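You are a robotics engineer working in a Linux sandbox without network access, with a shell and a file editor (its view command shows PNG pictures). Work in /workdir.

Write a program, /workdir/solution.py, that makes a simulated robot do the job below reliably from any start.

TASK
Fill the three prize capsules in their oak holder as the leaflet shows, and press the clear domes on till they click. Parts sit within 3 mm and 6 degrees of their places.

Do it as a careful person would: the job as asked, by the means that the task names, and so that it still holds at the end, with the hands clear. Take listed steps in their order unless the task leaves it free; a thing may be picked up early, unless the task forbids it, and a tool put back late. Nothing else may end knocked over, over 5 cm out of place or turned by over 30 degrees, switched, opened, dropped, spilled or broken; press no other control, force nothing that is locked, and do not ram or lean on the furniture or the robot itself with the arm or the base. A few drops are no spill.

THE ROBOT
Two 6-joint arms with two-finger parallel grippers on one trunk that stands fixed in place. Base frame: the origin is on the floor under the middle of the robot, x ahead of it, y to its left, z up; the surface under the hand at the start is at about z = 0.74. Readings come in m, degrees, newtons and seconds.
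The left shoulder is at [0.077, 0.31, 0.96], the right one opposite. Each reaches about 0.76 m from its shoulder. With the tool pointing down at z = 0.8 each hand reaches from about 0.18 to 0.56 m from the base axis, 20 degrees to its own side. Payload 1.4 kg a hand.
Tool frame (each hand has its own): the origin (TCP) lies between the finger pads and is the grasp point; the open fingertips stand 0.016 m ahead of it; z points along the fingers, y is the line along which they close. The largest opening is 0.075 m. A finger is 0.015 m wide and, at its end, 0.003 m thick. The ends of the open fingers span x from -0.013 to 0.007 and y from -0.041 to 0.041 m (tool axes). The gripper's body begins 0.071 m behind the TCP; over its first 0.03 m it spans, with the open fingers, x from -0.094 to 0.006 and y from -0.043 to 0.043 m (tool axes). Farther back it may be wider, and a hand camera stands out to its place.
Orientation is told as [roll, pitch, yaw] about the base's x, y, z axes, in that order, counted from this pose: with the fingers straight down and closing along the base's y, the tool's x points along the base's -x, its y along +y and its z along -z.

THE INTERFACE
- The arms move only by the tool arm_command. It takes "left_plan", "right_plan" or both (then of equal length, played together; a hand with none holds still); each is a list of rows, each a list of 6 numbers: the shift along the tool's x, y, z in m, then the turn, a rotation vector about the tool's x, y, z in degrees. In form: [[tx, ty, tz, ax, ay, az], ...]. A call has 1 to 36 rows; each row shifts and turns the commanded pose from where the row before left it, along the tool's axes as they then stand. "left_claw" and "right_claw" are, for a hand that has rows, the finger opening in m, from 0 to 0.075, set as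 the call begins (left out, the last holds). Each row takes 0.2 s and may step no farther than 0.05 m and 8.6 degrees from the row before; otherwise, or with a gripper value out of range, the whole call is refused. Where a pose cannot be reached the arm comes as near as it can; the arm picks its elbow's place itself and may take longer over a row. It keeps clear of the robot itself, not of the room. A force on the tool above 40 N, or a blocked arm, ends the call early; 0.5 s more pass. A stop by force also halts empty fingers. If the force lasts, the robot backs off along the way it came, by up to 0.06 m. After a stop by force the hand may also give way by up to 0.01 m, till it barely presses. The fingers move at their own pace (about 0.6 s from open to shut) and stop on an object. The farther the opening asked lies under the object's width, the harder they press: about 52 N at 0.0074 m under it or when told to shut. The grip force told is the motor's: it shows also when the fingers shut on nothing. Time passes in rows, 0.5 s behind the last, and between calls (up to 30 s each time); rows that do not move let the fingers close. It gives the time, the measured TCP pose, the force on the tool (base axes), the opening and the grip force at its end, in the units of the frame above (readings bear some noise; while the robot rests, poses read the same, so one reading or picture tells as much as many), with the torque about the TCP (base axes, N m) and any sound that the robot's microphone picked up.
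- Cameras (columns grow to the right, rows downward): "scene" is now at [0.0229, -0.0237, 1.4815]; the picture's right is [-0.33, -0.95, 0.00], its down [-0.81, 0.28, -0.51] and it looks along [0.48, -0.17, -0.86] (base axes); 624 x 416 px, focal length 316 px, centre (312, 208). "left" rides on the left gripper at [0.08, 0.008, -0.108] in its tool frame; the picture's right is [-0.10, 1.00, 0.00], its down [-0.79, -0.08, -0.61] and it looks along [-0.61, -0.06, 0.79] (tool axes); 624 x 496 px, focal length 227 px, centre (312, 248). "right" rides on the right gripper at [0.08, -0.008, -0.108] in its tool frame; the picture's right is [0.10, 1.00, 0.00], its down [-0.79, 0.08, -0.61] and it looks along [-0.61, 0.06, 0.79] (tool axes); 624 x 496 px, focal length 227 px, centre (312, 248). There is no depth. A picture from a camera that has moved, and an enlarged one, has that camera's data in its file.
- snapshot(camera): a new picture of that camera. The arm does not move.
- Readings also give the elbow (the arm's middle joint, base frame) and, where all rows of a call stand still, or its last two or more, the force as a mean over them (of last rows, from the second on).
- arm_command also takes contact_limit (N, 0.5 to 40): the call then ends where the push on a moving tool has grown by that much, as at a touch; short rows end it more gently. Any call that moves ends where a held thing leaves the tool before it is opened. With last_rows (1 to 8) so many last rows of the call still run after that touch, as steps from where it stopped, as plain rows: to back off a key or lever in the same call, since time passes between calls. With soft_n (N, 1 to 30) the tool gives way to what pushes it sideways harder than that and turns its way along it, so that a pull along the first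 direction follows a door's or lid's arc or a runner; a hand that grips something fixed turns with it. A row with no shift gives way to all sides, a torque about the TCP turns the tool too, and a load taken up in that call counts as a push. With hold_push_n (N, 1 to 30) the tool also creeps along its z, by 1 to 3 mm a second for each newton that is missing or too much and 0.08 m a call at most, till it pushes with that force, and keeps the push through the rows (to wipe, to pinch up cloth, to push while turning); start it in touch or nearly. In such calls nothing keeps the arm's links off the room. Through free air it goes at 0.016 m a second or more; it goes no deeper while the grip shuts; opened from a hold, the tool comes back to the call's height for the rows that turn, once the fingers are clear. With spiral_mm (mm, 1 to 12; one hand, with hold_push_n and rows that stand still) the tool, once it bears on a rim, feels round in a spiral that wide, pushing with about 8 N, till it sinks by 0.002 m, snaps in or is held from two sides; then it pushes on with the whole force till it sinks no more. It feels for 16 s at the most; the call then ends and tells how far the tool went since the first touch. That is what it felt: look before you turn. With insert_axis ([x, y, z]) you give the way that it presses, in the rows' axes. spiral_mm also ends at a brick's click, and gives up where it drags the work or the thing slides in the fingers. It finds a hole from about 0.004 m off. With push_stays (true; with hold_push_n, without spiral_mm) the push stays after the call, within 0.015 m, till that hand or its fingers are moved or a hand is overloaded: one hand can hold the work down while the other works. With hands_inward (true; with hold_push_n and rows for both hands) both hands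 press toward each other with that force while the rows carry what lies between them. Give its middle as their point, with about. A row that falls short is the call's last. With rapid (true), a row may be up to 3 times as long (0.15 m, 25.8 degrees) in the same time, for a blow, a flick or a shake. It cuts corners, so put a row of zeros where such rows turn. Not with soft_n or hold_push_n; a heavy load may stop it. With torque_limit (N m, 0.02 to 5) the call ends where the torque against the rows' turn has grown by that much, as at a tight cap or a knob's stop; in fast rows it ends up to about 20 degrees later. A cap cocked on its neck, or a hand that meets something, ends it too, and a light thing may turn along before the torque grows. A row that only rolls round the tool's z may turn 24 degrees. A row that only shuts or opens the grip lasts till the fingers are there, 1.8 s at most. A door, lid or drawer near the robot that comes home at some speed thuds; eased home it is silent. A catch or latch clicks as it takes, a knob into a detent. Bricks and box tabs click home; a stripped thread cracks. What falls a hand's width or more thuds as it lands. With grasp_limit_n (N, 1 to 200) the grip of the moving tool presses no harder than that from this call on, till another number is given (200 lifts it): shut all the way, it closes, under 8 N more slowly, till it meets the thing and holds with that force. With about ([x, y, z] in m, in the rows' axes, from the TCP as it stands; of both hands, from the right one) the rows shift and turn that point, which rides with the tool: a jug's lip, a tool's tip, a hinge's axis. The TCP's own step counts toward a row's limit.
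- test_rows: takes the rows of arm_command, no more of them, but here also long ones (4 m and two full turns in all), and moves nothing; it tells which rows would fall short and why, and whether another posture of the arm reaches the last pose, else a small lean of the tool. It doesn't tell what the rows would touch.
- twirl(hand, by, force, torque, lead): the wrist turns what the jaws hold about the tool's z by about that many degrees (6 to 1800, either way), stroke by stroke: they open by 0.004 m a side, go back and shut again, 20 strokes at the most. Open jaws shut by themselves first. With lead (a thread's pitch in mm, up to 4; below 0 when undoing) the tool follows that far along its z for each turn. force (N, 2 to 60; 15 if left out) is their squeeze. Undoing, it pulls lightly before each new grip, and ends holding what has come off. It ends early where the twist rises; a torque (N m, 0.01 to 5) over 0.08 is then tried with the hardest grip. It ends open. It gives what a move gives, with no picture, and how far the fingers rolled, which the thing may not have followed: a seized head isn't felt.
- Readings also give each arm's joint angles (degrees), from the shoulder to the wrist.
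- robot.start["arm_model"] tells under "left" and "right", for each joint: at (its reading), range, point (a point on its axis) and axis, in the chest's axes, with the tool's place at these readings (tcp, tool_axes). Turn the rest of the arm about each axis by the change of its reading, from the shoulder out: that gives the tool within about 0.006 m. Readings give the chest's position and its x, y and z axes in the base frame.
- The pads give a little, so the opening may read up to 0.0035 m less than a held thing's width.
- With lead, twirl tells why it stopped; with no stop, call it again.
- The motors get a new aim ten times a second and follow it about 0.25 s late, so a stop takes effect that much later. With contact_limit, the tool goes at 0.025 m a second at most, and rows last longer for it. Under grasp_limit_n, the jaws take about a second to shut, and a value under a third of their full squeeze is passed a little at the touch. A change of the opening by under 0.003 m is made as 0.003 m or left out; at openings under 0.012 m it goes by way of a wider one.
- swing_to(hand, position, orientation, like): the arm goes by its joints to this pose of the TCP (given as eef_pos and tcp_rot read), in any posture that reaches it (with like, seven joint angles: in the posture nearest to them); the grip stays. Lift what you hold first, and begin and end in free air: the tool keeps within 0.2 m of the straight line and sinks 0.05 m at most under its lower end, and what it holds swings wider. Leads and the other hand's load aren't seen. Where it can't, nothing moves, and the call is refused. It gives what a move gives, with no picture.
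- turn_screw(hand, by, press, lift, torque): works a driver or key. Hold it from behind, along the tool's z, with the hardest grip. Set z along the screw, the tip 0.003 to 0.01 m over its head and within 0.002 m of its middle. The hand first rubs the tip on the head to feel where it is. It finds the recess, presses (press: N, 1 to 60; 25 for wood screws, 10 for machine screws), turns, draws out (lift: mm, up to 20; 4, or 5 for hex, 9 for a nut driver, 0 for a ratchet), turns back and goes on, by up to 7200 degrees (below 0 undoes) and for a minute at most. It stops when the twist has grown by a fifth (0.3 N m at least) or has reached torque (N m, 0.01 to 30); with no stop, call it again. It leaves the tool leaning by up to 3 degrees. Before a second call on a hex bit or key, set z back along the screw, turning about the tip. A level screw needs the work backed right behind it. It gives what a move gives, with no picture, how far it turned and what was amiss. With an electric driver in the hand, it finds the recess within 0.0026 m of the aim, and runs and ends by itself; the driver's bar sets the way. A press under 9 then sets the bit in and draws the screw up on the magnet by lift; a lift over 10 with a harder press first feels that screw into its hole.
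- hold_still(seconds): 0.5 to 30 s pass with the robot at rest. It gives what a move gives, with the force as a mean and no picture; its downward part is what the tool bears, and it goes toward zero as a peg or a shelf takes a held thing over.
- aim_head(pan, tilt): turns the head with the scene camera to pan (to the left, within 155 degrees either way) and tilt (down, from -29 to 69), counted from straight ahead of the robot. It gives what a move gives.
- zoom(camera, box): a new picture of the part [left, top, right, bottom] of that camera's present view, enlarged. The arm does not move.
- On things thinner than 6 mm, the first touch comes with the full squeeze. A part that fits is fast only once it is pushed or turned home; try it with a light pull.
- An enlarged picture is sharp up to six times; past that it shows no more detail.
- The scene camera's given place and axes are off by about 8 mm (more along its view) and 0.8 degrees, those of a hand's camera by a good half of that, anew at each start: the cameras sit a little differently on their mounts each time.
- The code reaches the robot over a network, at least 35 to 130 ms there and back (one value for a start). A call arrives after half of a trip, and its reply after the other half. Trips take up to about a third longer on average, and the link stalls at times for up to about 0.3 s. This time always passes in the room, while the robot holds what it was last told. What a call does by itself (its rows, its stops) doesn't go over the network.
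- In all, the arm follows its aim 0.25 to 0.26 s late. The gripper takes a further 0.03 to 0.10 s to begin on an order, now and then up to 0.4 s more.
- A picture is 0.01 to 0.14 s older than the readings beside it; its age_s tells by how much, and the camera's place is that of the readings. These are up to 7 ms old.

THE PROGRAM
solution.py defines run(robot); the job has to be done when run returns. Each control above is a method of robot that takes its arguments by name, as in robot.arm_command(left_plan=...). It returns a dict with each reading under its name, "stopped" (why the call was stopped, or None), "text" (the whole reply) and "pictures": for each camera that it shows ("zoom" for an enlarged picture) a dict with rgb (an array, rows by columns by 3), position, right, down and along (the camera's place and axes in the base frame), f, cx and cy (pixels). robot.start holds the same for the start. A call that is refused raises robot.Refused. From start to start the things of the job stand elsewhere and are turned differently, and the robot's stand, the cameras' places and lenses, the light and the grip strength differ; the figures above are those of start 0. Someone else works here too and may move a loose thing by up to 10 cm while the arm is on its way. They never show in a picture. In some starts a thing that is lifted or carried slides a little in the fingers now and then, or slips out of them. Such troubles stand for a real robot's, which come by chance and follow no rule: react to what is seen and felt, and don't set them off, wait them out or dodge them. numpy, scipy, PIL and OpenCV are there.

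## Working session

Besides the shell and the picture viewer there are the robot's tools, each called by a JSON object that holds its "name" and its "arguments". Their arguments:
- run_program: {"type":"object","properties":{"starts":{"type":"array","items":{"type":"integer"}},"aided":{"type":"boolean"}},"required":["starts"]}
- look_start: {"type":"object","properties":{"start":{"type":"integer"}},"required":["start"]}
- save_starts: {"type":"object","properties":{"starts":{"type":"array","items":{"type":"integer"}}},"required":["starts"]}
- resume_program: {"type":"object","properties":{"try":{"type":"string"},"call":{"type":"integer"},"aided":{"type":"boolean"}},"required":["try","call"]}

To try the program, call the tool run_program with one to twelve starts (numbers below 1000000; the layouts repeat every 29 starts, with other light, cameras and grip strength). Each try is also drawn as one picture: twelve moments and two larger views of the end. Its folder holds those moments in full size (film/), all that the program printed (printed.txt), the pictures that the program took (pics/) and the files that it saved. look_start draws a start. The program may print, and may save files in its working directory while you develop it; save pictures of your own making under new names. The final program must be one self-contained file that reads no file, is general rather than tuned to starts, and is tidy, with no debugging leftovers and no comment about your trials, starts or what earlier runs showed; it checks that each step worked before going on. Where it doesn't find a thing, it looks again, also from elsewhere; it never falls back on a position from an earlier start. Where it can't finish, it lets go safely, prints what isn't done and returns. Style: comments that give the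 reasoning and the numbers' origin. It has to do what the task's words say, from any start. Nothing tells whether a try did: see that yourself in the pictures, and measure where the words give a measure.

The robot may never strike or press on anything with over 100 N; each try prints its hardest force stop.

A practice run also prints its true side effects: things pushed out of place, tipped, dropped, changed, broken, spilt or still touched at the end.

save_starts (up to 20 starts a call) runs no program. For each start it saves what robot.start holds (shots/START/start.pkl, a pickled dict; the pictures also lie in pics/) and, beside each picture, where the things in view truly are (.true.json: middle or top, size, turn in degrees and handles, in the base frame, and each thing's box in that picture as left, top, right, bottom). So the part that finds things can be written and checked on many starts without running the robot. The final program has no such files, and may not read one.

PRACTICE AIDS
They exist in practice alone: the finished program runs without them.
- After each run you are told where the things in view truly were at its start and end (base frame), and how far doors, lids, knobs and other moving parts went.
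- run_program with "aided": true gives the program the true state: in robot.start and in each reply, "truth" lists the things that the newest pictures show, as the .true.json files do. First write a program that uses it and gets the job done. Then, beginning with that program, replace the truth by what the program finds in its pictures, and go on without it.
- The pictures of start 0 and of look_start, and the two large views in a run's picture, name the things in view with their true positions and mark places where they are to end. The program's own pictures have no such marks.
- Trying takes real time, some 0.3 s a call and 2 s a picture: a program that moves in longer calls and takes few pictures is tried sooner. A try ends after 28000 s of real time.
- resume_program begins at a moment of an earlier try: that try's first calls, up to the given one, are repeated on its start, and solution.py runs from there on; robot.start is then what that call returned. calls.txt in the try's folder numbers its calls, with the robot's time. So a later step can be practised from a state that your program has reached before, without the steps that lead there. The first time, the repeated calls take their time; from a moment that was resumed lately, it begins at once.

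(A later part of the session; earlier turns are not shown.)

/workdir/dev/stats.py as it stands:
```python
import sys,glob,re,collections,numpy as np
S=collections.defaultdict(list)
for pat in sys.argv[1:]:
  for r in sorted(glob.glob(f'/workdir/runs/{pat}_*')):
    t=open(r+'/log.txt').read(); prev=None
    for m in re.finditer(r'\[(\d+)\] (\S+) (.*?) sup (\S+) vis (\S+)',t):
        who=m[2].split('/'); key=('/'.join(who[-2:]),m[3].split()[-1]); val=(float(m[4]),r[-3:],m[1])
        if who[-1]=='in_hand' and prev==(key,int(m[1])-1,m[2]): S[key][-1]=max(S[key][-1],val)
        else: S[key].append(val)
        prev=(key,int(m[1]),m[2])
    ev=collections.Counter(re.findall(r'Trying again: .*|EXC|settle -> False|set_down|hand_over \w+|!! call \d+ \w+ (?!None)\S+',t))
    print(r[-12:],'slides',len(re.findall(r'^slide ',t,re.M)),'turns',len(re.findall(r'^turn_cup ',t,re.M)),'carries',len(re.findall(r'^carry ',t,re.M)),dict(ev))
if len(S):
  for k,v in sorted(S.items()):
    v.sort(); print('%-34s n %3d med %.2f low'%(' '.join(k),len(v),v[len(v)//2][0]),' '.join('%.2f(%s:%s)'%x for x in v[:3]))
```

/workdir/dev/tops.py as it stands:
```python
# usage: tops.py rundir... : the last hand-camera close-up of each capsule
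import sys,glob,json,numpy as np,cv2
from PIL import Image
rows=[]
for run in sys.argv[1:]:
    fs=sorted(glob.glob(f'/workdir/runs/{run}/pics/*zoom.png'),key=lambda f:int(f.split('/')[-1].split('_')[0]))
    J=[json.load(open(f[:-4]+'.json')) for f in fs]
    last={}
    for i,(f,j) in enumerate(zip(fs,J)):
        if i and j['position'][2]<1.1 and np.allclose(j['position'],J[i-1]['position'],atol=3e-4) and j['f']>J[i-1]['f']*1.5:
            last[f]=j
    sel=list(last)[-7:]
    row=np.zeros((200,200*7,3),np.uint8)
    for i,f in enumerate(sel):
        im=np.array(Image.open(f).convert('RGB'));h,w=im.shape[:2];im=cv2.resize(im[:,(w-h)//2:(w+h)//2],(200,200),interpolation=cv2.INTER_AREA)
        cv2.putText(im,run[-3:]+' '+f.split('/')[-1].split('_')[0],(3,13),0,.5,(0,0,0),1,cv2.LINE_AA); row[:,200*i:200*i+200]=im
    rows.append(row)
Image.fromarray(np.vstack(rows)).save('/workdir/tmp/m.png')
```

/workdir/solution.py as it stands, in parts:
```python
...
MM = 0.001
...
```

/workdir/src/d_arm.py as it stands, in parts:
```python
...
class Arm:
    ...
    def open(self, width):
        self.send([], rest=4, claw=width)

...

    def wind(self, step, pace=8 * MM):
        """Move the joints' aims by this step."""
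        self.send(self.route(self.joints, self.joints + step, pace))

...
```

{"name": "run_program", "arguments": {"starts": [136,145,146,147,148,149,150,151,152,153]}}

```text
start 136: the program ran to its end; ended at 1054 s after 558 calls; force stops 0; side effects: none; picture: runs/078_start136/film.png
truly, at the start (base frame, m): capsule cup middle [0.471, 0.274, 0.754], turned 102.0 degrees; puffy star charm middle [0.56, 0.185, 0.746], turned -26.0 degrees; capsule cup middle [0.391, 0.23, 0.754], turned -76.0 degrees; puffy heart charm middle [0.512, 0.331, 0.746], turned -80.0 degrees; capsule cup middle [0.371, 0.064, 0.754], turned -58.0 degrees; puffy flower charm middle [0.62, 0.348, 0.746], turned -141.0 degrees; capsule dome middle [0.546, -0.019, 0.754], turned -56.0 degrees; capsule dome middle [0.55, -0.14, 0.754], turned 110.0 degrees; capsule dome middle [0.627, 0.199, 0.754], turned -61.0 degrees; dispenser tube middle [0.505, 0.495, 0.781], turned -90.0 degrees; gumball bead middle [0.425, 0.545, 0.764], turned -90.0 degrees; puffy butterfly charm middle [0.551, 0.09, 0.746], turned -78.0 degrees; gumball bead middle [0.425, 0.595, 0.764], turned -90.0 degrees; bead rest middle [0.425, 0.595, 0.747], turned -90.0 degrees; dispenser lid middle [0.505, 0.57, 0.746], turned -90.0 degrees; gumball bead middle [0.425, 0.645, 0.764], turned -90.0 degrees
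truly, at the end (base frame, m): capsule cup middle [0.461, 0.194, 0.765], turned 150.0 degrees; puffy star charm middle [0.462, 0.194, 0.76], turned -91.0 degrees; capsule cup middle [0.46, 0.119, 0.765], turned -92.0 degrees; puffy heart charm middle [0.461, 0.119, 0.76], turned -90.0 degrees; capsule cup middle [0.46, 0.044, 0.765], turned -45.0 degrees; puffy flower charm middle [0.46, 0.044, 0.76], turned -91.0 degrees; capsule dome middle [0.46, 0.119, 0.787], turned -31.0 degrees; capsule dome middle [0.46, 0.044, 0.787], turned 133.0 degrees; capsule dome middle [0.461, 0.194, 0.787], turned -76.0 degrees; gumball bead middle [0.425, 0.545, 0.764], turned -90.0 degrees; gumball bead middle [0.425, 0.595, 0.764], turned -90.0 degrees; bead rest middle [0.425, 0.595, 0.747], turned -90.0 degrees; gumball bead middle [0.425, 0.645, 0.764], turned -90.0 degrees; dispenser tube middle [0.505, 0.495, 0.781], turned -90.0 degrees; dispenser lid middle [0.505, 0.57, 0.746], turned -90.0 degrees; catch cup middle [0.505, 0.645, 0.749], turned -90.0 degrees
Done: three capsules filled and clicked shut.
END calls 558 t 1054.4 cpu 158

start 145: the program ran to its end; ended at 2053 s after 1061 calls; force stops 0; side effects: none; picture: runs/078_start145/film.png
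truly, at the start (base frame, m): capsule cup middle [0.637, 0.135, 0.754], turned -1.0 degrees; puffy star charm middle [0.46, -0.048, 0.746], turned -119.0 degrees; capsule cup middle [0.448, 0.219, 0.754], turned 127.0 degrees; puffy heart charm middle [0.39, 0.09, 0.746], turned 45.0 degrees; capsule cup middle [0.554, 0.163, 0.754], turned -105.0 degrees; puffy flower charm middle [0.524, 0.231, 0.746], turned -58.0 degrees; capsule dome middle [0.516, -0.4, 0.754], turned -139.0 degrees; capsule dome middle [0.659, -0.34, 0.754], turned -102.0 degrees; capsule dome middle [0.326, -0.2, 0.754], turned -52.0 degrees; gumball bead middle [0.475, 0.445, 0.764], turned -90.0 degrees; gumball bead middle [0.475, 0.495, 0.764], turned -90.0 degrees; gumball bead middle [0.475, 0.395, 0.764], turned -90.0 degrees; bead rest middle [0.475, 0.445, 0.747], turned -90.0 degrees; dispenser tube middle [0.555, 0.345, 0.781], turned -90.0 degrees; puffy butterfly charm middle [0.601, -0.06, 0.746], turned -78.0 degrees; dispenser lid middle [0.555, 0.42, 0.746], turned -90.0 degrees
truly, at the end (base frame, m): capsule cup middle [0.51, 0.045, 0.765], turned -7.0 degrees; puffy star charm middle [0.51, 0.044, 0.76], turned -88.0 degrees; capsule cup middle [0.511, -0.03, 0.765], turned 28.0 degrees; puffy heart charm middle [0.511, -0.03, 0.76], turned -89.0 degrees; capsule cup middle [0.51, -0.104, 0.765], turned -124.0 degrees; puffy flower charm middle [0.509, -0.103, 0.76], turned -91.0 degrees; capsule dome middle [0.511, -0.03, 0.787], turned -93.0 degrees; capsule dome middle [0.51, -0.104, 0.787], turned -76.0 degrees; capsule dome middle [0.51, 0.045, 0.787], turned -14.0 degrees; gumball bead middle [0.475, 0.495, 0.764], turned -90.0 degrees; gumball bead middle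 [0.475, 0.445, 0.764], turned -90.0 degrees; bead rest middle [0.475, 0.445, 0.747], turned -90.0 degrees; gumball bead middle [0.475, 0.395, 0.764], turned -90.0 degrees; catch cup middle [0.555, 0.495, 0.749], turned -90.0 degrees; dispenser lid middle [0.555, 0.42, 0.746], turned -90.0 degrees; dispenser tube middle [0.555, 0.345, 0.781], turned -90.0 degrees
Done: three capsules filled and clicked shut.
END calls 1061 t 2052.8 cpu 247

start 146: the program ran to its end; ended at 1254 s after 667 calls; force stops 0; side effects: none; picture: runs/078_start146/film.png
truly, at the start (base frame, m): capsule cup middle [0.278, 0.215, 0.754], turned 48.0 degrees; puffy star charm middle [0.59, 0.282, 0.746], turned 76.0 degrees; capsule cup middle [0.422, 0.224, 0.754], turned 36.0 degrees; puffy heart charm middle [0.385, -0.135, 0.746], turned 124.0 degrees; capsule cup middle [0.571, 0.404, 0.754], turned -153.0 degrees; puffy flower charm middle [0.473, 0.36, 0.746], turned 7.0 degrees; capsule dome middle [0.339, 0.066, 0.754], turned 111.0 degrees; capsule dome middle [0.563, -0.272, 0.754], turned -7.0 degrees; capsule dome middle [0.538, -0.083, 0.754], turned -39.0 degrees; dispenser tube middle [0.505, 0.445, 0.781], turned -90.0 degrees; gumball bead middle [0.425, 0.495, 0.764], turned -90.0 degrees; gumball bead middle [0.425, 0.545, 0.764], turned -90.0 degrees; bead rest middle [0.425, 0.545, 0.747], turned -90.0 degrees; puffy butterfly charm middle [0.551, 0.04, 0.746], turned -78.0 degrees; dispenser lid middle [0.505, 0.52, 0.746], turned -90.0 degrees; gumball bead middle [0.425, 0.595, 0.764], turned -90.0 degrees
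truly, at the end (base frame, m): capsule cup middle [0.459, 0.145, 0.765], turned -20.0 degrees; puffy star charm middle [0.46, 0.145, 0.76], turned -91.0 degrees; capsule cup middle [0.46, 0.071, 0.765], turned 47.0 degrees; puffy heart charm middle [0.461, 0.07, 0.76], turned -89.0 degrees; capsule cup middle [0.459, -0.005, 0.765], turned 178.0 degrees; puffy flower charm middle [0.459, -0.005, 0.76], turned -92.0 degrees; capsule dome middle [0.459, 0.145, 0.787], turned 130.0 degrees; capsule dome middle [0.46, 0.071, 0.787], turned 34.0 degrees; capsule dome middle [0.459, -0.005, 0.787], turned -18.0 degrees; gumball bead middle [0.425, 0.495, 0.764], turned -90.0 degrees; gumball bead middle [0.425, 0.545, 0.764], turned -90.0 degrees; gumball bead middle [0.425, 0.595, 0.764], turned -90.0 degrees; bead rest middle [0.425, 0.545, 0.747], turned -90.0 degrees; dispenser tube middle [0.505, 0.445, 0.781], turned -90.0 degrees; dispenser lid middle [0.505, 0.52, 0.746], turned -90.0 degrees; catch cup middle [0.505, 0.595, 0.749], turned -90.0 degrees
Done: three capsules filled and clicked shut.
END calls 667 t 1253.9 cpu 167

start 147: the program ran to its end; ended at 1329 s after 724 calls; force stops 0; side effects: none; picture: runs/078_start147/film.png
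truly, at the start (base frame, m): capsule cup middle [0.48, 0.258, 0.754], turned -154.0 degrees; puffy star charm middle [0.542, 0.088, 0.746], turned -23.0 degrees; capsule cup middle [0.425, 0.371, 0.754], turned -136.0 degrees; puffy heart charm middle [0.375, 0.146, 0.746], turned 9.0 degrees; capsule cup middle [0.64, 0.143, 0.754], turned -78.0 degrees; puffy flower charm middle [0.385, -0.111, 0.746], turned -123.0 degrees; capsule dome middle [0.542, -0.018, 0.754], turned -100.0 degrees; capsule dome middle [0.375, -0.225, 0.754], turned 42.0 degrees; capsule dome middle [0.519, -0.107, 0.754], turned -122.0 degrees; dispenser tube middle [0.505, 0.445, 0.781], turned -90.0 degrees; gumball bead middle [0.425, 0.495, 0.764], turned -90.0 degrees; gumball bead middle [0.425, 0.545, 0.764], turned -90.0 degrees; bead rest middle [0.425, 0.545, 0.747], turned -90.0 degrees; puffy butterfly charm middle [0.551, 0.04, 0.746], turned -78.0 degrees; dispenser lid middle [0.505, 0.52, 0.746], turned -90.0 degrees; gumball bead middle [0.425, 0.595, 0.764], turned -90.0 degrees
truly, at the end (base frame, m): capsule cup middle [0.46, 0.144, 0.765], turned -175.0 degrees; capsule cup middle [0.46, 0.069, 0.765], turned -180.0 degrees; puffy heart charm middle [0.459, 0.069, 0.76], turned -91.0 degrees; capsule cup middle [0.46, -0.005, 0.765], turned -110.0 degrees; puffy flower charm middle [0.46, -0.003, 0.76], turned -89.0 degrees; capsule dome middle [0.46, 0.144, 0.787], turned -99.0 degrees; capsule dome middle [0.46, -0.005, 0.787], turned 60.0 degrees; capsule dome middle [0.46, 0.069, 0.787], turned -104.0 degrees; gumball bead middle [0.425, 0.495, 0.764], turned -90.0 degrees; gumball bead middle [0.425, 0.545, 0.764], turned -90.0 degrees; gumball bead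 middle [0.425, 0.595, 0.764], turned -90.0 degrees; bead rest middle [0.425, 0.545, 0.747], turned -90.0 degrees; dispenser tube middle [0.505, 0.445, 0.781], turned -90.0 degrees; dispenser lid middle [0.505, 0.52, 0.746], turned -90.0 degrees; catch cup middle [0.505, 0.595, 0.749], turned -90.0 degrees
Done: three capsules filled and clicked shut.
END calls 724 t 1328.8 cpu 187

start 148: the program ran to its end; ended at 1658 s after 892 calls; force stops 0; side effects: none; picture: runs/078_start148/film.png
truly, at the start (base frame, m): capsule cup middle [0.342, 0.296, 0.754], turned -42.0 degrees; puffy star charm middle [0.531, -0.028, 0.746], turned 28.0 degrees; capsule cup middle [0.454, 0.291, 0.754], turned 119.0 degrees; puffy heart charm middle [0.357, 0.004, 0.746], turned 118.0 degrees; capsule cup middle [0.535, 0.244, 0.754], turned 60.0 degrees; puffy flower charm middle [0.34, 0.089, 0.746], turned 53.0 degrees; capsule dome middle [0.566, 0.117, 0.754], turned -143.0 degrees; capsule dome middle [0.502, -0.204, 0.754], turned 42.0 degrees; capsule dome middle [0.521, -0.094, 0.754], turned 71.0 degrees; gumball bead middle [0.425, 0.495, 0.764], turned -90.0 degrees; dispenser tube middle [0.505, 0.445, 0.781], turned -90.0 degrees; gumball bead middle [0.425, 0.545, 0.764], turned -90.0 degrees; bead rest middle [0.425, 0.545, 0.747], turned -90.0 degrees; dispenser lid middle [0.505, 0.52, 0.746], turned -90.0 degrees; gumball bead middle [0.425, 0.595, 0.764], turned -90.0 degrees
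truly, at the end (base frame, m): capsule cup middle [0.46, 0.144, 0.765], turned -91.0 degrees; puffy star charm middle [0.462, 0.144, 0.76], turned -88.0 degrees; capsule cup middle [0.46, 0.069, 0.765], turned 90.0 degrees; puffy heart charm middle [0.461, 0.07, 0.76], turned -92.0 degrees; capsule cup middle [0.461, -0.005, 0.765], turned -17.0 degrees; puffy flower charm middle [0.461, -0.005, 0.76], turned -92.0 degrees; capsule dome middle [0.46, 0.144, 0.787], turned -150.0 degrees; capsule dome middle [0.46, 0.069, 0.787], turned 75.0 degrees; capsule dome middle [0.461, -0.005, 0.787], turned 80.0 degrees; gumball bead middle [0.425, 0.545, 0.764], turned -90.0 degrees; gumball bead middle [0.425, 0.495, 0.764], turned -90.0 degrees; gumball bead middle [0.425, 0.595, 0.764], turned -90.0 degrees; bead rest middle [0.425, 0.545, 0.747], turned -90.0 degrees; dispenser tube middle [0.505, 0.445, 0.781], turned -90.0 degrees; dispenser lid middle [0.505, 0.52, 0.746], turned -90.0 degrees; catch cup middle [0.505, 0.595, 0.749], turned -90.0 degrees
Done: three capsules filled and clicked shut.
END calls 892 t 1657.9 cpu 231

start 149: the program ran to its end; ended at 1385 s after 721 calls; force stops 0; side effects: none; picture: runs/078_start149/film.png
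truly, at the start (base frame, m): capsule cup middle [0.604, 0.35, 0.754], turned -121.0 degrees; puffy star charm middle [0.51, 0.069, 0.746], turned 163.0 degrees; capsule cup middle [0.399, 0.083, 0.754], turned -143.0 degrees; puffy heart charm middle [0.518, 0.133, 0.746], turned -27.0 degrees; capsule cup middle [0.479, 0.193, 0.754], turned -102.0 degrees; puffy flower charm middle [0.486, 0.263, 0.746], turned -54.0 degrees; capsule dome middle [0.529, -0.295, 0.754], turned 88.0 degrees; capsule dome middle [0.44, -0.161, 0.754], turned 103.0 degrees; capsule dome middle [0.372, -0.073, 0.754], turned -111.0 degrees; gumball bead middle [0.425, 0.495, 0.764], turned -90.0 degrees; gumball bead middle [0.425, 0.445, 0.764], turned -90.0 degrees; gumball bead middle [0.425, 0.545, 0.764], turned -90.0 degrees; bead rest middle [0.425, 0.495, 0.747], turned -90.0 degrees; dispenser tube middle [0.505, 0.395, 0.781], turned -90.0 degrees; dispenser lid middle [0.505, 0.47, 0.746], turned -90.0 degrees; catch cup middle [0.505, 0.545, 0.749], turned -90.0 degrees
truly, at the end (base frame, m): capsule cup middle [0.461, 0.094, 0.765], turned -132.0 degrees; puffy star charm middle [0.461, 0.095, 0.76], turned -90.0 degrees; capsule cup middle [0.46, 0.019, 0.765], turned -163.0 degrees; capsule cup middle [0.459, -0.055, 0.765], turned -122.0 degrees; puffy flower charm middle [0.459, -0.055, 0.76], turned -90.0 degrees; capsule dome middle [0.46, 0.019, 0.787], turned 129.0 degrees; capsule dome middle [0.459, -0.055, 0.787], turned 114.0 degrees; capsule dome middle [0.461, 0.094, 0.787], turned -86.0 degrees; gumball bead middle [0.425, 0.545, 0.764], turned -90.0 degrees; gumball bead middle [0.425, 0.495, 0.764], turned -90.0 degrees; gumball bead middle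 [0.425, 0.445, 0.764], turned -90.0 degrees; bead rest middle [0.425, 0.495, 0.747], turned -90.0 degrees; dispenser tube middle [0.505, 0.395, 0.781], turned -90.0 degrees; catch cup middle [0.505, 0.545, 0.749], turned -90.0 degrees; dispenser lid middle [0.505, 0.47, 0.746], turned -90.0 degrees
Done: three capsules filled and clicked shut.
END calls 721 t 1385.0 cpu 184

start 150: the program ran to its end; ended at 1381 s after 705 calls; force stops 0; side effects: none; picture: runs/078_start150/film.png
truly, at the start (base frame, m): capsule cup middle [0.536, 0.311, 0.754], turned -22.0 degrees; puffy star charm middle [0.686, 0.1, 0.746], turned -76.0 degrees; capsule cup middle [0.394, 0.297, 0.754], turned -25.0 degrees; puffy heart charm middle [0.433, 0.109, 0.746], turned -69.0 degrees; capsule cup middle [0.493, 0.233, 0.754], turned -109.0 degrees; puffy flower charm middle [0.651, -0.13, 0.746], turned -22.0 degrees; capsule dome middle [0.576, 0.117, 0.754], turned 47.0 degrees; capsule dome middle [0.555, -0.151, 0.754], turned 55.0 degrees; capsule dome middle [0.542, -0.273, 0.754], turned 81.0 degrees; dispenser tube middle [0.555, 0.445, 0.781], turned -90.0 degrees; gumball bead middle [0.475, 0.495, 0.764], turned -90.0 degrees; puffy butterfly charm middle [0.601, 0.04, 0.746], turned -78.0 degrees; gumball bead middle [0.475, 0.545, 0.764], turned -90.0 degrees; bead rest middle [0.475, 0.545, 0.747], turned -90.0 degrees; dispenser lid middle [0.555, 0.52, 0.746], turned -90.0 degrees; gumball bead middle [0.475, 0.595, 0.764], turned -90.0 degrees
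truly, at the end (base frame, m): capsule cup middle [0.511, 0.145, 0.765], turned -41.0 degrees; puffy star charm middle [0.512, 0.144, 0.76], turned -87.0 degrees; capsule cup middle [0.511, 0.07, 0.765], turned -51.0 degrees; puffy heart charm middle [0.511, 0.071, 0.76], turned -89.0 degrees; capsule cup middle [0.511, -0.005, 0.765], turned -122.0 degrees; puffy flower charm middle [0.51, -0.005, 0.76], turned -89.0 degrees; capsule dome middle [0.511, 0.145, 0.787], turned 37.0 degrees; capsule dome middle [0.511, 0.07, 0.787], turned 79.0 degrees; capsule dome middle [0.511, -0.005, 0.787], turned 110.0 degrees; gumball bead middle [0.475, 0.545, 0.764], turned -90.0 degrees; gumball bead middle [0.475, 0.495, 0.764], turned -90.0 degrees; gumball bead middle [0.475, 0.595, 0.764], turned -90.0 degrees; bead rest middle [0.475, 0.545, 0.747], turned -90.0 degrees; dispenser tube middle [0.555, 0.445, 0.781], turned -90.0 degrees; dispenser lid middle [0.555, 0.52, 0.746], turned -90.0 degrees; catch cup middle [0.555, 0.595, 0.749], turned -90.0 degrees
Done: three capsules filled and clicked shut.
END calls 705 t 1381.1 cpu 177

start 151: the program ran to its end; ended at 1454 s after 736 calls; force stops 0; side effects: none; picture: runs/078_start151/film.png
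truly, at the start (base frame, m): capsule cup middle [0.496, 0.247, 0.754], turned 168.0 degrees; puffy star charm middle [0.38, 0.254, 0.746], turned -1.0 degrees; capsule cup middle [0.552, 0.127, 0.754], turned 0.0 degrees; puffy heart charm middle [0.416, 0.362, 0.746], turned -49.0 degrees; capsule cup middle [0.596, 0.229, 0.754], turned -60.0 degrees; puffy flower charm middle [0.526, -0.09, 0.746], turned 50.0 degrees; capsule dome middle [0.439, -0.178, 0.754], turned 125.0 degrees; capsule dome middle [0.558, -0.177, 0.754], turned 71.0 degrees; capsule dome middle [0.431, -0.273, 0.754], turned 4.0 degrees; gumball bead middle [0.425, 0.495, 0.764], turned -90.0 degrees; gumball bead middle [0.425, 0.545, 0.764], turned -90.0 degrees; bead rest middle [0.425, 0.545, 0.747], turned -90.0 degrees; gumball bead middle [0.425, 0.595, 0.764], turned -90.0 degrees; dispenser tube middle [0.505, 0.445, 0.781], turned -90.0 degrees; dispenser lid middle [0.505, 0.52, 0.746], turned -90.0 degrees; catch cup middle [0.505, 0.595, 0.749], turned -90.0 degrees
truly, at the end (base frame, m): capsule cup middle [0.459, 0.145, 0.765], turned 144.0 degrees; puffy star charm middle [0.46, 0.144, 0.76], turned -90.0 degrees; capsule cup middle [0.46, 0.069, 0.765], turned -13.0 degrees; capsule cup middle [0.46, -0.004, 0.765], turned -144.0 degrees; puffy flower charm middle [0.459, -0.004, 0.76], turned -90.0 degrees; capsule dome middle [0.46, 0.069, 0.787], turned 149.0 degrees; capsule dome middle [0.459, 0.145, 0.787], turned 107.0 degrees; capsule dome middle [0.46, -0.004, 0.787], turned 34.0 degrees; gumball bead middle [0.425, 0.495, 0.764], turned -90.0 degrees; gumball bead middle [0.425, 0.545, 0.764], turned -90.0 degrees; gumball bead middle [0.425, 0.595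, 0.764], turned -90.0 degrees; bead rest middle [0.425, 0.545, 0.747], turned -90.0 degrees; dispenser tube middle [0.505, 0.445, 0.781], turned -90.0 degrees; dispenser lid middle [0.505, 0.52, 0.746], turned -90.0 degrees; catch cup middle [0.505, 0.595, 0.749], turned -90.0 degrees
Done: three capsules filled and clicked shut.
END calls 736 t 1453.8 cpu 195

start 152: the program ran to its end; ended at 1491 s after 776 calls; force stops 0; side effects: none; picture: runs/078_start152/film.png
truly, at the start (base frame, m): capsule cup middle [0.52, 0.079, 0.754], turned 38.0 degrees; puffy star charm middle [0.505, -0.241, 0.746], turned 42.0 degrees; capsule cup middle [0.599, -0.001, 0.754], turned 79.0 degrees; puffy heart charm middle [0.516, 0.159, 0.746], turned 115.0 degrees; capsule cup middle [0.321, 0.107, 0.754], turned 57.0 degrees; puffy flower charm middle [0.381, -0.13, 0.746], turned -40.0 degrees; capsule dome middle [0.612, -0.192, 0.754], turned 140.0 degrees; capsule dome middle [0.605, -0.296, 0.754], turned 110.0 degrees; capsule dome middle [0.402, -0.403, 0.754], turned 71.0 degrees; dispenser tube middle [0.505, 0.345, 0.781], turned -90.0 degrees; gumball bead middle [0.425, 0.395, 0.764], turned -90.0 degrees; gumball bead middle [0.425, 0.445, 0.764], turned -90.0 degrees; bead rest middle [0.425, 0.445, 0.747], turned -90.0 degrees; dispenser lid middle [0.505, 0.42, 0.746], turned -90.0 degrees
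truly, at the end (base frame, m): capsule cup middle [0.46, 0.045, 0.765], turned -34.0 degrees; puffy star charm middle [0.461, 0.045, 0.76], turned -90.0 degrees; capsule cup middle [0.459, -0.03, 0.765], turned 28.0 degrees; puffy heart charm middle [0.46, -0.031, 0.76], turned -90.0 degrees; capsule cup middle [0.461, -0.105, 0.765], turned 23.0 degrees; puffy flower charm middle [0.462, -0.104, 0.76], turned -90.0 degrees; capsule dome middle [0.459, -0.03, 0.787], turned 164.0 degrees; capsule dome middle [0.461, -0.105, 0.787], turned 135.0 degrees; capsule dome middle [0.46, 0.045, 0.787], turned 127.0 degrees; gumball bead middle [0.425, 0.495, 0.764], turned -90.0 degrees; gumball bead middle [0.425, 0.445, 0.764], turned -90.0 degrees; bead rest middle [0.425, 0.445, 0.747], turned -90.0 degrees; gumball bead middle [0.425, 0.395, 0.764], turned -90.0 degrees; catch cup middle [0.505, 0.495, 0.749], turned -90.0 degrees; dispenser lid middle [0.505, 0.42, 0.746], turned -90.0 degrees; dispenser tube middle [0.505, 0.345, 0.781], turned -90.0 degrees
Done: three capsules filled and clicked shut.
END calls 776 t 1491.0 cpu 181

start 153: the program ran to its end; ended at 1928 s after 942 calls; force stops 0; side effects: none; picture: runs/078_start153/film.png
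truly, at the start (base frame, m): capsule cup middle [0.423, 0.043, 0.754], turned -169.0 degrees; puffy star charm middle [0.446, -0.208, 0.746], turned -53.0 degrees; capsule cup middle [0.367, 0.173, 0.754], turned 110.0 degrees; puffy heart charm middle [0.636, -0.005, 0.746], turned -90.0 degrees; capsule cup middle [0.572, 0.208, 0.754], turned -55.0 degrees; puffy flower charm middle [0.52, 0.141, 0.746], turned -36.0 degrees; capsule dome middle [0.456, -0.268, 0.754], turned 66.0 degrees; capsule dome middle [0.623, -0.394, 0.754], turned 155.0 degrees; capsule dome middle [0.427, -0.089, 0.754], turned 51.0 degrees; gumball bead middle [0.475, 0.395, 0.764], turned -90.0 degrees; dispenser tube middle [0.555, 0.345, 0.781], turned -90.0 degrees; gumball bead middle [0.475, 0.445, 0.764], turned -90.0 degrees; bead rest middle [0.475, 0.445, 0.747], turned -90.0 degrees; puffy butterfly charm middle [0.601, -0.06, 0.746], turned -78.0 degrees; dispenser lid middle [0.555, 0.42, 0.746], turned -90.0 degrees; gumball bead middle [0.475, 0.495, 0.764], turned -90.0 degrees
truly, at the end (base frame, m): capsule cup middle [0.511, 0.044, 0.765], turned -163.0 degrees; puffy star charm middle [0.512, 0.044, 0.76], turned -93.0 degrees; capsule cup middle [0.511, -0.031, 0.765], turned 91.0 degrees; puffy heart charm middle [0.512, -0.031, 0.76], turned -89.0 degrees; capsule cup middle [0.51, -0.106, 0.765], turned -19.0 degrees; puffy flower charm middle [0.51, -0.105, 0.76], turned -89.0 degrees; capsule dome middle [0.511, -0.031, 0.787], turned 92.0 degrees; capsule dome middle [0.51, -0.106, 0.787], turned -169.0 degrees; capsule dome middle [0.511, 0.044, 0.787], turned 71.0 degrees; gumball bead middle [0.475, 0.495, 0.764], turned -90.0 degrees; gumball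 bead middle [0.475, 0.445, 0.764], turned -90.0 degrees; bead rest middle [0.475, 0.445, 0.747], turned -90.0 degrees; gumball bead middle [0.475, 0.395, 0.764], turned -90.0 degrees; catch cup middle [0.555, 0.495, 0.749], turned -90.0 degrees; dispenser lid middle [0.555, 0.42, 0.746], turned -90.0 degrees; dispenser tube middle [0.555, 0.345, 0.781], turned -90.0 degrees
Done: three capsules filled and clicked shut.
END calls 942 t 1928.0 cpu 236
```

```bash
cd /workdir; cp -r src tmp/src_v8; python3 dev/stats.py 078 | head -10; grep -h "ground:" runs/078_*/log.txt | sed 's/ *ground: //' | tr '\n' '|' | cut -c1-4500; echo; for r in runs/078_*; do echo $r; grep -A14 "press ->" $r/log.txt | grep charm_in | cut -c1-70 | tr '\n' '|'; echo; done; python3 dev/tops.py 078_start147 078_start149 078_start151
```

```text
078_start136 slides 0 turns 2 carries 10 {"Trying again: the dome isn't where the head saw it": 1}
078_start145 slides 21 turns 4 carries 9 {}
078_start146 slides 6 turns 2 carries 9 {}
078_start147 slides 8 turns 1 carries 9 {}
078_start148 slides 10 turns 3 carries 11 {'settle -> False': 1, 'set_down': 1}
078_start149 slides 6 turns 4 carries 9 {}
078_start150 slides 7 turns 1 carries 9 {}
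078_start151 slides 6 turns 4 carries 9 {}
078_start152 slides 6 turns 5 carries 9 {'settle -> False': 1}
078_start153 slides 15 turns 3 carries 9 {}
F 0.2 -> [ 0.7 -0.2  2.7], dz -0.7, n 2|F 0.4 -> [ 0.9 -1.1  2.5], dz -0.4, n 1|F 19.6 -> [0.2 0.2 1.8], dz 4.4, n 2|F 20.7 -> [-0.5  0.1  1.8], dz 5.0, n 2|F 20.0 -> [-0.3 -0.2  2.2], dz 5.1, n 2|F 0.3 -> [ 1.3 -0.9  2.6], dz -0.2, n 1|F 0.1 -> [-0.9 -0.3  1.8], dz -0.4, n 1|F -0.1 -> [0.6 0.3 1.9], dz -0.2, n 1|F 0.5 -> [ 0.7 -0.1  2.4], dz -0.2, n 1|F 17.4 -> [-1.7  1.1  2.6], dz 5.6, n 2|F 20.3 -> [-2.5 -1.9  2.1], dz 7.4, n 2|F 20.5 -> [-0.6 -0.2  2.3], dz 5.2, n 2|F 0.1 -> [0.2 0.  2.8], dz -1.6, n 2|F -0.1 -> [-0.1 -0.   2.8], dz -0.4, n 1|F 20.6 -> [-1.1  0.1  1.8], dz 2.9, n 2|F 21.3 -> [-0.6  0.3  1.4], dz 5.3, n 2|F 20.6 -> [-0.1  0.2  1.9], dz 4.6, n 5|F 0.7 -> [0.3 0.1 2.7], dz -0.2, n 1|F 24.4 -> [-0.7  0.6  2.5], dz 6.1, n 2|F 20.4 -> [-0.2  0.2  2.9], dz 4.5, n 2|F 21.1 -> [-1.1 -0.8  1.3], dz 6.1, n 2|F 0.1 -> [1.  0.  1.9], dz -1.5, n 4|F 0.0 -> [1.4 1.  2. ], dz -0.8, n 1|F 0.0 -> [-0.6 -0.2  1.5], dz -1.4, n 1|F 20.2 -> [0.4 0.2 3. ], dz 3.9, n 3|F 20.6 -> [-0.7  0.1  2.2], dz 5.0, n 2|F 20.4 -> [-0.3 -0.5  1.9], dz 6.4, n 3|F 1.2 -> [-0.4  0.3  1.2], dz 0.0, n 0|F -0.3 -> [0.1 0.  1.7], dz -0.4, n 1|F 0.3 -> [-0.8 -0.6  1.6], dz -0.2, n 1|F 21.5 -> [-0.3  0.3  1.7], dz 6.0, n 2|F 20.1 -> [-1.1  1.   1.4], dz 6.0, n 2|F -0.0 -> [ 0.9 -0.4  2.4], dz -0.5, n 1|F 18.8 -> [0.8 0.6 2.4], dz 2.8, n 2|F 0.3 -> [ 0.2 -0.2  2.4], dz -0.6, n 1|F 20.3 -> [-0.4  0.3  2.4], dz 5.7, n 2|F 19.5 -> [-0.4  0.   2.1], dz 5.9, n 2|F 20.8 -> [-0.6 -0.8  2.5], dz 8.0, n 2|F 0.8 -> [-0.   0.2  1.6], dz -0.1, n 1|F -0.0 -> [-0.5  0.1  1.6], dz -1.8, n 2|F 0.2 -> [0.7 0.4 2.1], dz -1.5, n 2|F 0.1 -> [ 0.6 -0.1  2.4], dz -0.5, n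 1|F 20.6 -> [-0.6  0.3  1.6], dz 3.8, n 2|F 18.2 -> [0.1 0.2 1.9], dz 3.5, n 2|F 20.7 -> [ 0.1 -0.2  1.7], dz 5.1, n 2|F 0.0 -> [ 0.1 -0.2  2.1], dz -2.2, n 1|F 0.2 -> [ 0.1 -0.1  1.8], dz -0.7, n 1|F 0.6 -> [0.3 0.  1.1], dz -0.3, n 1|F 0.5 -> [0.4 0.3 2.1], dz -0.1, n 1|F 20.5 -> [0.3 0.2 2.6], dz 4.5, n 5|F 0.7 -> [-0.9  0.8  1.5], dz 0.0, n 1|F 21.2 -> [-0.7 -0.4  2.2], dz 6.0, n 2|F 20.2 -> [-0.7 -0.7  1.9], dz 4.8, n 4|F 1.3 -> [ 0.7 -0.5  1.3], dz 0.0, n 0|F -0.3 -> [0.6 0.5 1.6], dz -2.0, n 1|F -0.0 -> [-0.9  0.1  1.2], dz -0.7, n 2|F 20.3 -> [0.3 0.1 1.4], dz 6.8, n 2|F 20.4 -> [ 1.  -0.6  1.3], dz 8.8, n 3|F 20.3 -> [-0.3 -0.2  1.1], dz 3.8, n 4|

runs/078_start136
   [117] charm_in hand: rel cup [ 0.8 -0.7] yaw -1.0  cup |   [118] charm_in head: rel cup [ 0.2 -1.3] yaw 3.0  cup |   [138] charm_in hand: rel cup [ 0.5 -1. ] yaw 1.0  cup |   [139] charm_in head: rel cup [ 0.3 -0.1] yaw 0.0  cup |   [156] charm_in hand: rel cup [ 0.5 -0.7] yaw 71.0  cup |
runs/078_start145
   [189] charm_in hand: rel cup [-0.7 -1.4] yaw 1.0  cup |   [190] charm_in head: rel cup [1.8 1.4] yaw 1.0  cup |   [217] charm_in hand: rel cup [0.6 1.2] yaw 3.0  cup |   [218] charm_in head: rel cup [-0.6  0.7] yaw 145.0  cup |   [235] charm_in hand: rel cup [-0.6  1.3] yaw -2.0  cup |
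runs/078_start146
   [131] charm_in hand: rel cup [-1.3 -0.2] yaw -1.0  cup |   [132] charm_in head: rel cup [ 1.7 -0.3] yaw 2.0  cup |   [149] charm_in hand: rel cup [1.5 0.2] yaw 1.0  cup |   [150] charm_in head: rel cup [-0.1 -0.8] yaw -1.0  cup |   [167] charm_in hand: rel cup [-0.7 -1.1] yaw -2.0  cup |
runs/078_start147
   [127] charm_in hand: rel cup [0.3 0.3] yaw 0.0  cup |   [128] charm_in head: rel cup [-0.3 -2.3] yaw -2.0  cup |   [159] charm_in hand: rel cup [-0.7 -1.1] yaw -2.0  cup |   [160] charm_in head: rel cup [-0.6  0.1] yaw -1.0  cup |   [177] charm_in hand: rel cup [-0.3  1.2] yaw 1.0  cup |
runs/078_start148
   [179] charm_in hand: rel cup [ 1.1 -0.9] yaw 2.0  cup |   [180] charm_in head: rel cup [ 2.  -0.4] yaw -1.0  cup |   [197] charm_in hand: rel cup [ 0.9 -0.4] yaw -2.0  cup |   [198] charm_in head: rel cup [ 0.6 -0.9] yaw -1.0  cup |   [215] charm_in hand: rel cup [ 1.5 -0.7] yaw -3.0  cup |
runs/078_start149
   [129] charm_in hand: rel cup [0.1 0.2] yaw 0.0  cup |   [130] charm_in head: rel cup [-0.9  1.2] yaw -3.0  cup |   [147] charm_in hand: rel cup [-0.7 -0.5] yaw -4.0  cup |   [169] charm_in hand: rel cup [-1.1  0.1] yaw 71.0  cup |
runs/078_start150
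   [141] charm_in hand: rel cup [ 0.6 -0.9] yaw 3.0  cup |   [142] charm_in head: rel cup [0.6 1.2] yaw 1.0  cup |   [159] charm_in hand: rel cup [1.4 0.6] yaw -2.0  cup |   [160] charm_in head: rel cup [-1.2 -1.6] yaw 74.0  cup |   [177] charm_in hand: rel cup [ 1.  -0.9] yaw 3.0  cup |
runs/078_start151
   [137] charm_in hand: rel cup [-0.9 -0.8] yaw 0.0  cup |   [138] charm_in head: rel cup [-1.5  0.1] yaw -1.0  cup |   [155] charm_in hand: rel cup [-1.  -0.5] yaw -2.0  cup |   [156] charm_in head: rel cup [-0.4 -0.2] yaw 73.0  cup |   [173] charm_in hand: rel cup [-0.5  0.4] yaw 0.0  cup |
runs/078_start152
   [139] charm_in hand: rel cup [0.3 0.4] yaw 4.0  cup |   [161] charm_in hand: rel cup [-0.5 -0.9] yaw 0.0  cup |   [162] charm_in head: rel cup [ 1.5 -0. ] yaw 144.0  cup |   [179] charm_in hand: rel cup [ 1.5 -0. ] yaw 0.0  cup |
runs/078_start153
   [175] charm_in hand: rel cup [ 0.9 -1.4] yaw -3.0  cup |   [176] charm_in head: rel cup [ 2.1 -0. ] yaw 1.0  cup |   [193] charm_in hand: rel cup [ 2.1 -0.5] yaw 0.0  cup |   [194] charm_in head: rel cup [ 0.1 -0.2] yaw 1.0  cup |   [211] charm_in hand: rel cup [ 0.4 -0.2] yaw 1.0  cup |
```

View /workdir/tmp/m.png

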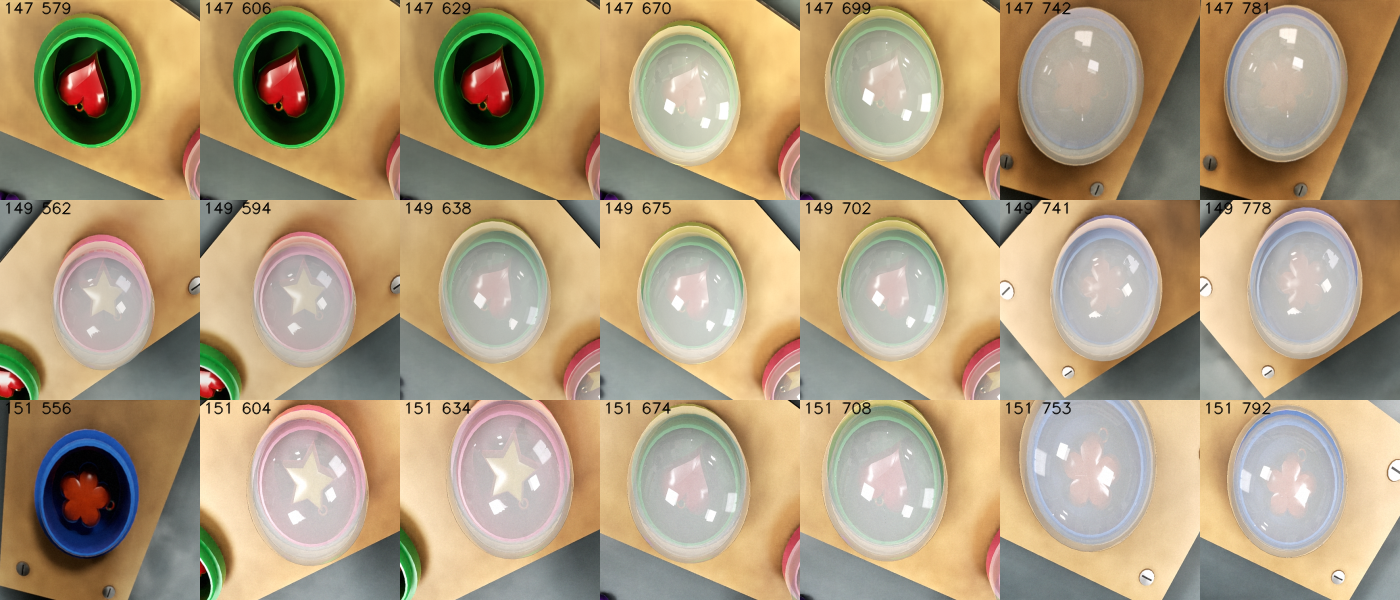

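```bash
cd /workdir && python3 - <<'E'
p='src/d_arm.py'; s=open(p).read()
s=s.replace("def wind(self, step, pace=8 * MM):","def wind(self, step):").replace("self.joints + step, pace))","self.joints + step, 8 * MM))")
open(p,'w').write(s)
E
dev/build.sh && cp solution.py tmp/final_v8.py && diff tmp/final_v7.py solution.py; awk 'length>120' solution.py | wc -l; python3 -m pyflakes solution.py 2>&1 | head; sed -n 1,17p solution.py
```

```text
909c909
<     def wind(self, step, pace=8 * MM):
---
>     def wind(self, step):
911c911
<         self.send(self.route(self.joints, self.joints + step, pace))
---
>         self.send(self.route(self.joints, self.joints + step, 8 * MM))
921c921
<         """Push straight down, at this offset from the TCP; gives the joints' step that it took.
---
>         """Push straight down, at this offset from the TCP.
930,932c930
<         step = 0.85 * (true.T @ wanted - read.T @ felt) / self.STIFFNESS
<         self.wind(step)
<         return step
---
>         self.wind(0.85 * (true.T @ wanted - read.T @ felt) / self.STIFFNESS)
962d959
<         lever, wound = point - self.tool[:3, 3], np.zeros(6)
966c963
<                     wound += self.bear(force, lever)
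---
>                     self.bear(force, point - self.tool[:3, 3])
968,969c965,976
<             return
<         self.wind(-0.9 * wound, 15 * MM)  # the rest has gone into the click; undoing that too would lift the cup
---
>             pass
>         self.ground(point)
> 
>     def ground(self, point):
>         """Bring the push on a point of the held thing to 1 to 3 N, so that it can be let go.
> 
>         With less it may hang in the fingers, and a fall of 3 mm throws a charm as far; with more,
>         the hand springs forward as it opens.
>         """
>         for _ in range(8):
>             if not 1 < self.force[2] < 3:
>                 self.bear(2 if self.force[2] < 1 else 1, point - self.tool[:3, 3])
1978a1986
>         arm.ground(where[:3, 3])
0
python3.13: No module named pyflakes
"""Fill three prize capsules in their oak holder and click the domes on.

The head camera maps the table, with the holder as its yardstick. The arms' readings are
degrees off, so each arm is calibrated by looking at the holder, and every grasp and every
fit is aimed with the hand camera, which sees part, fingers and holder in one picture.
Lengths are in m and angles in radians unless a name or comment says otherwise.
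"""
import copy
from collections import namedtuple
from itertools import combinations, product

import cv2
import numpy as np
from scipy.ndimage import maximum_filter1d
from scipy.optimize import least_squares
from scipy.spatial import ConvexHull
from scipy.spatial.transform import Rotation
```

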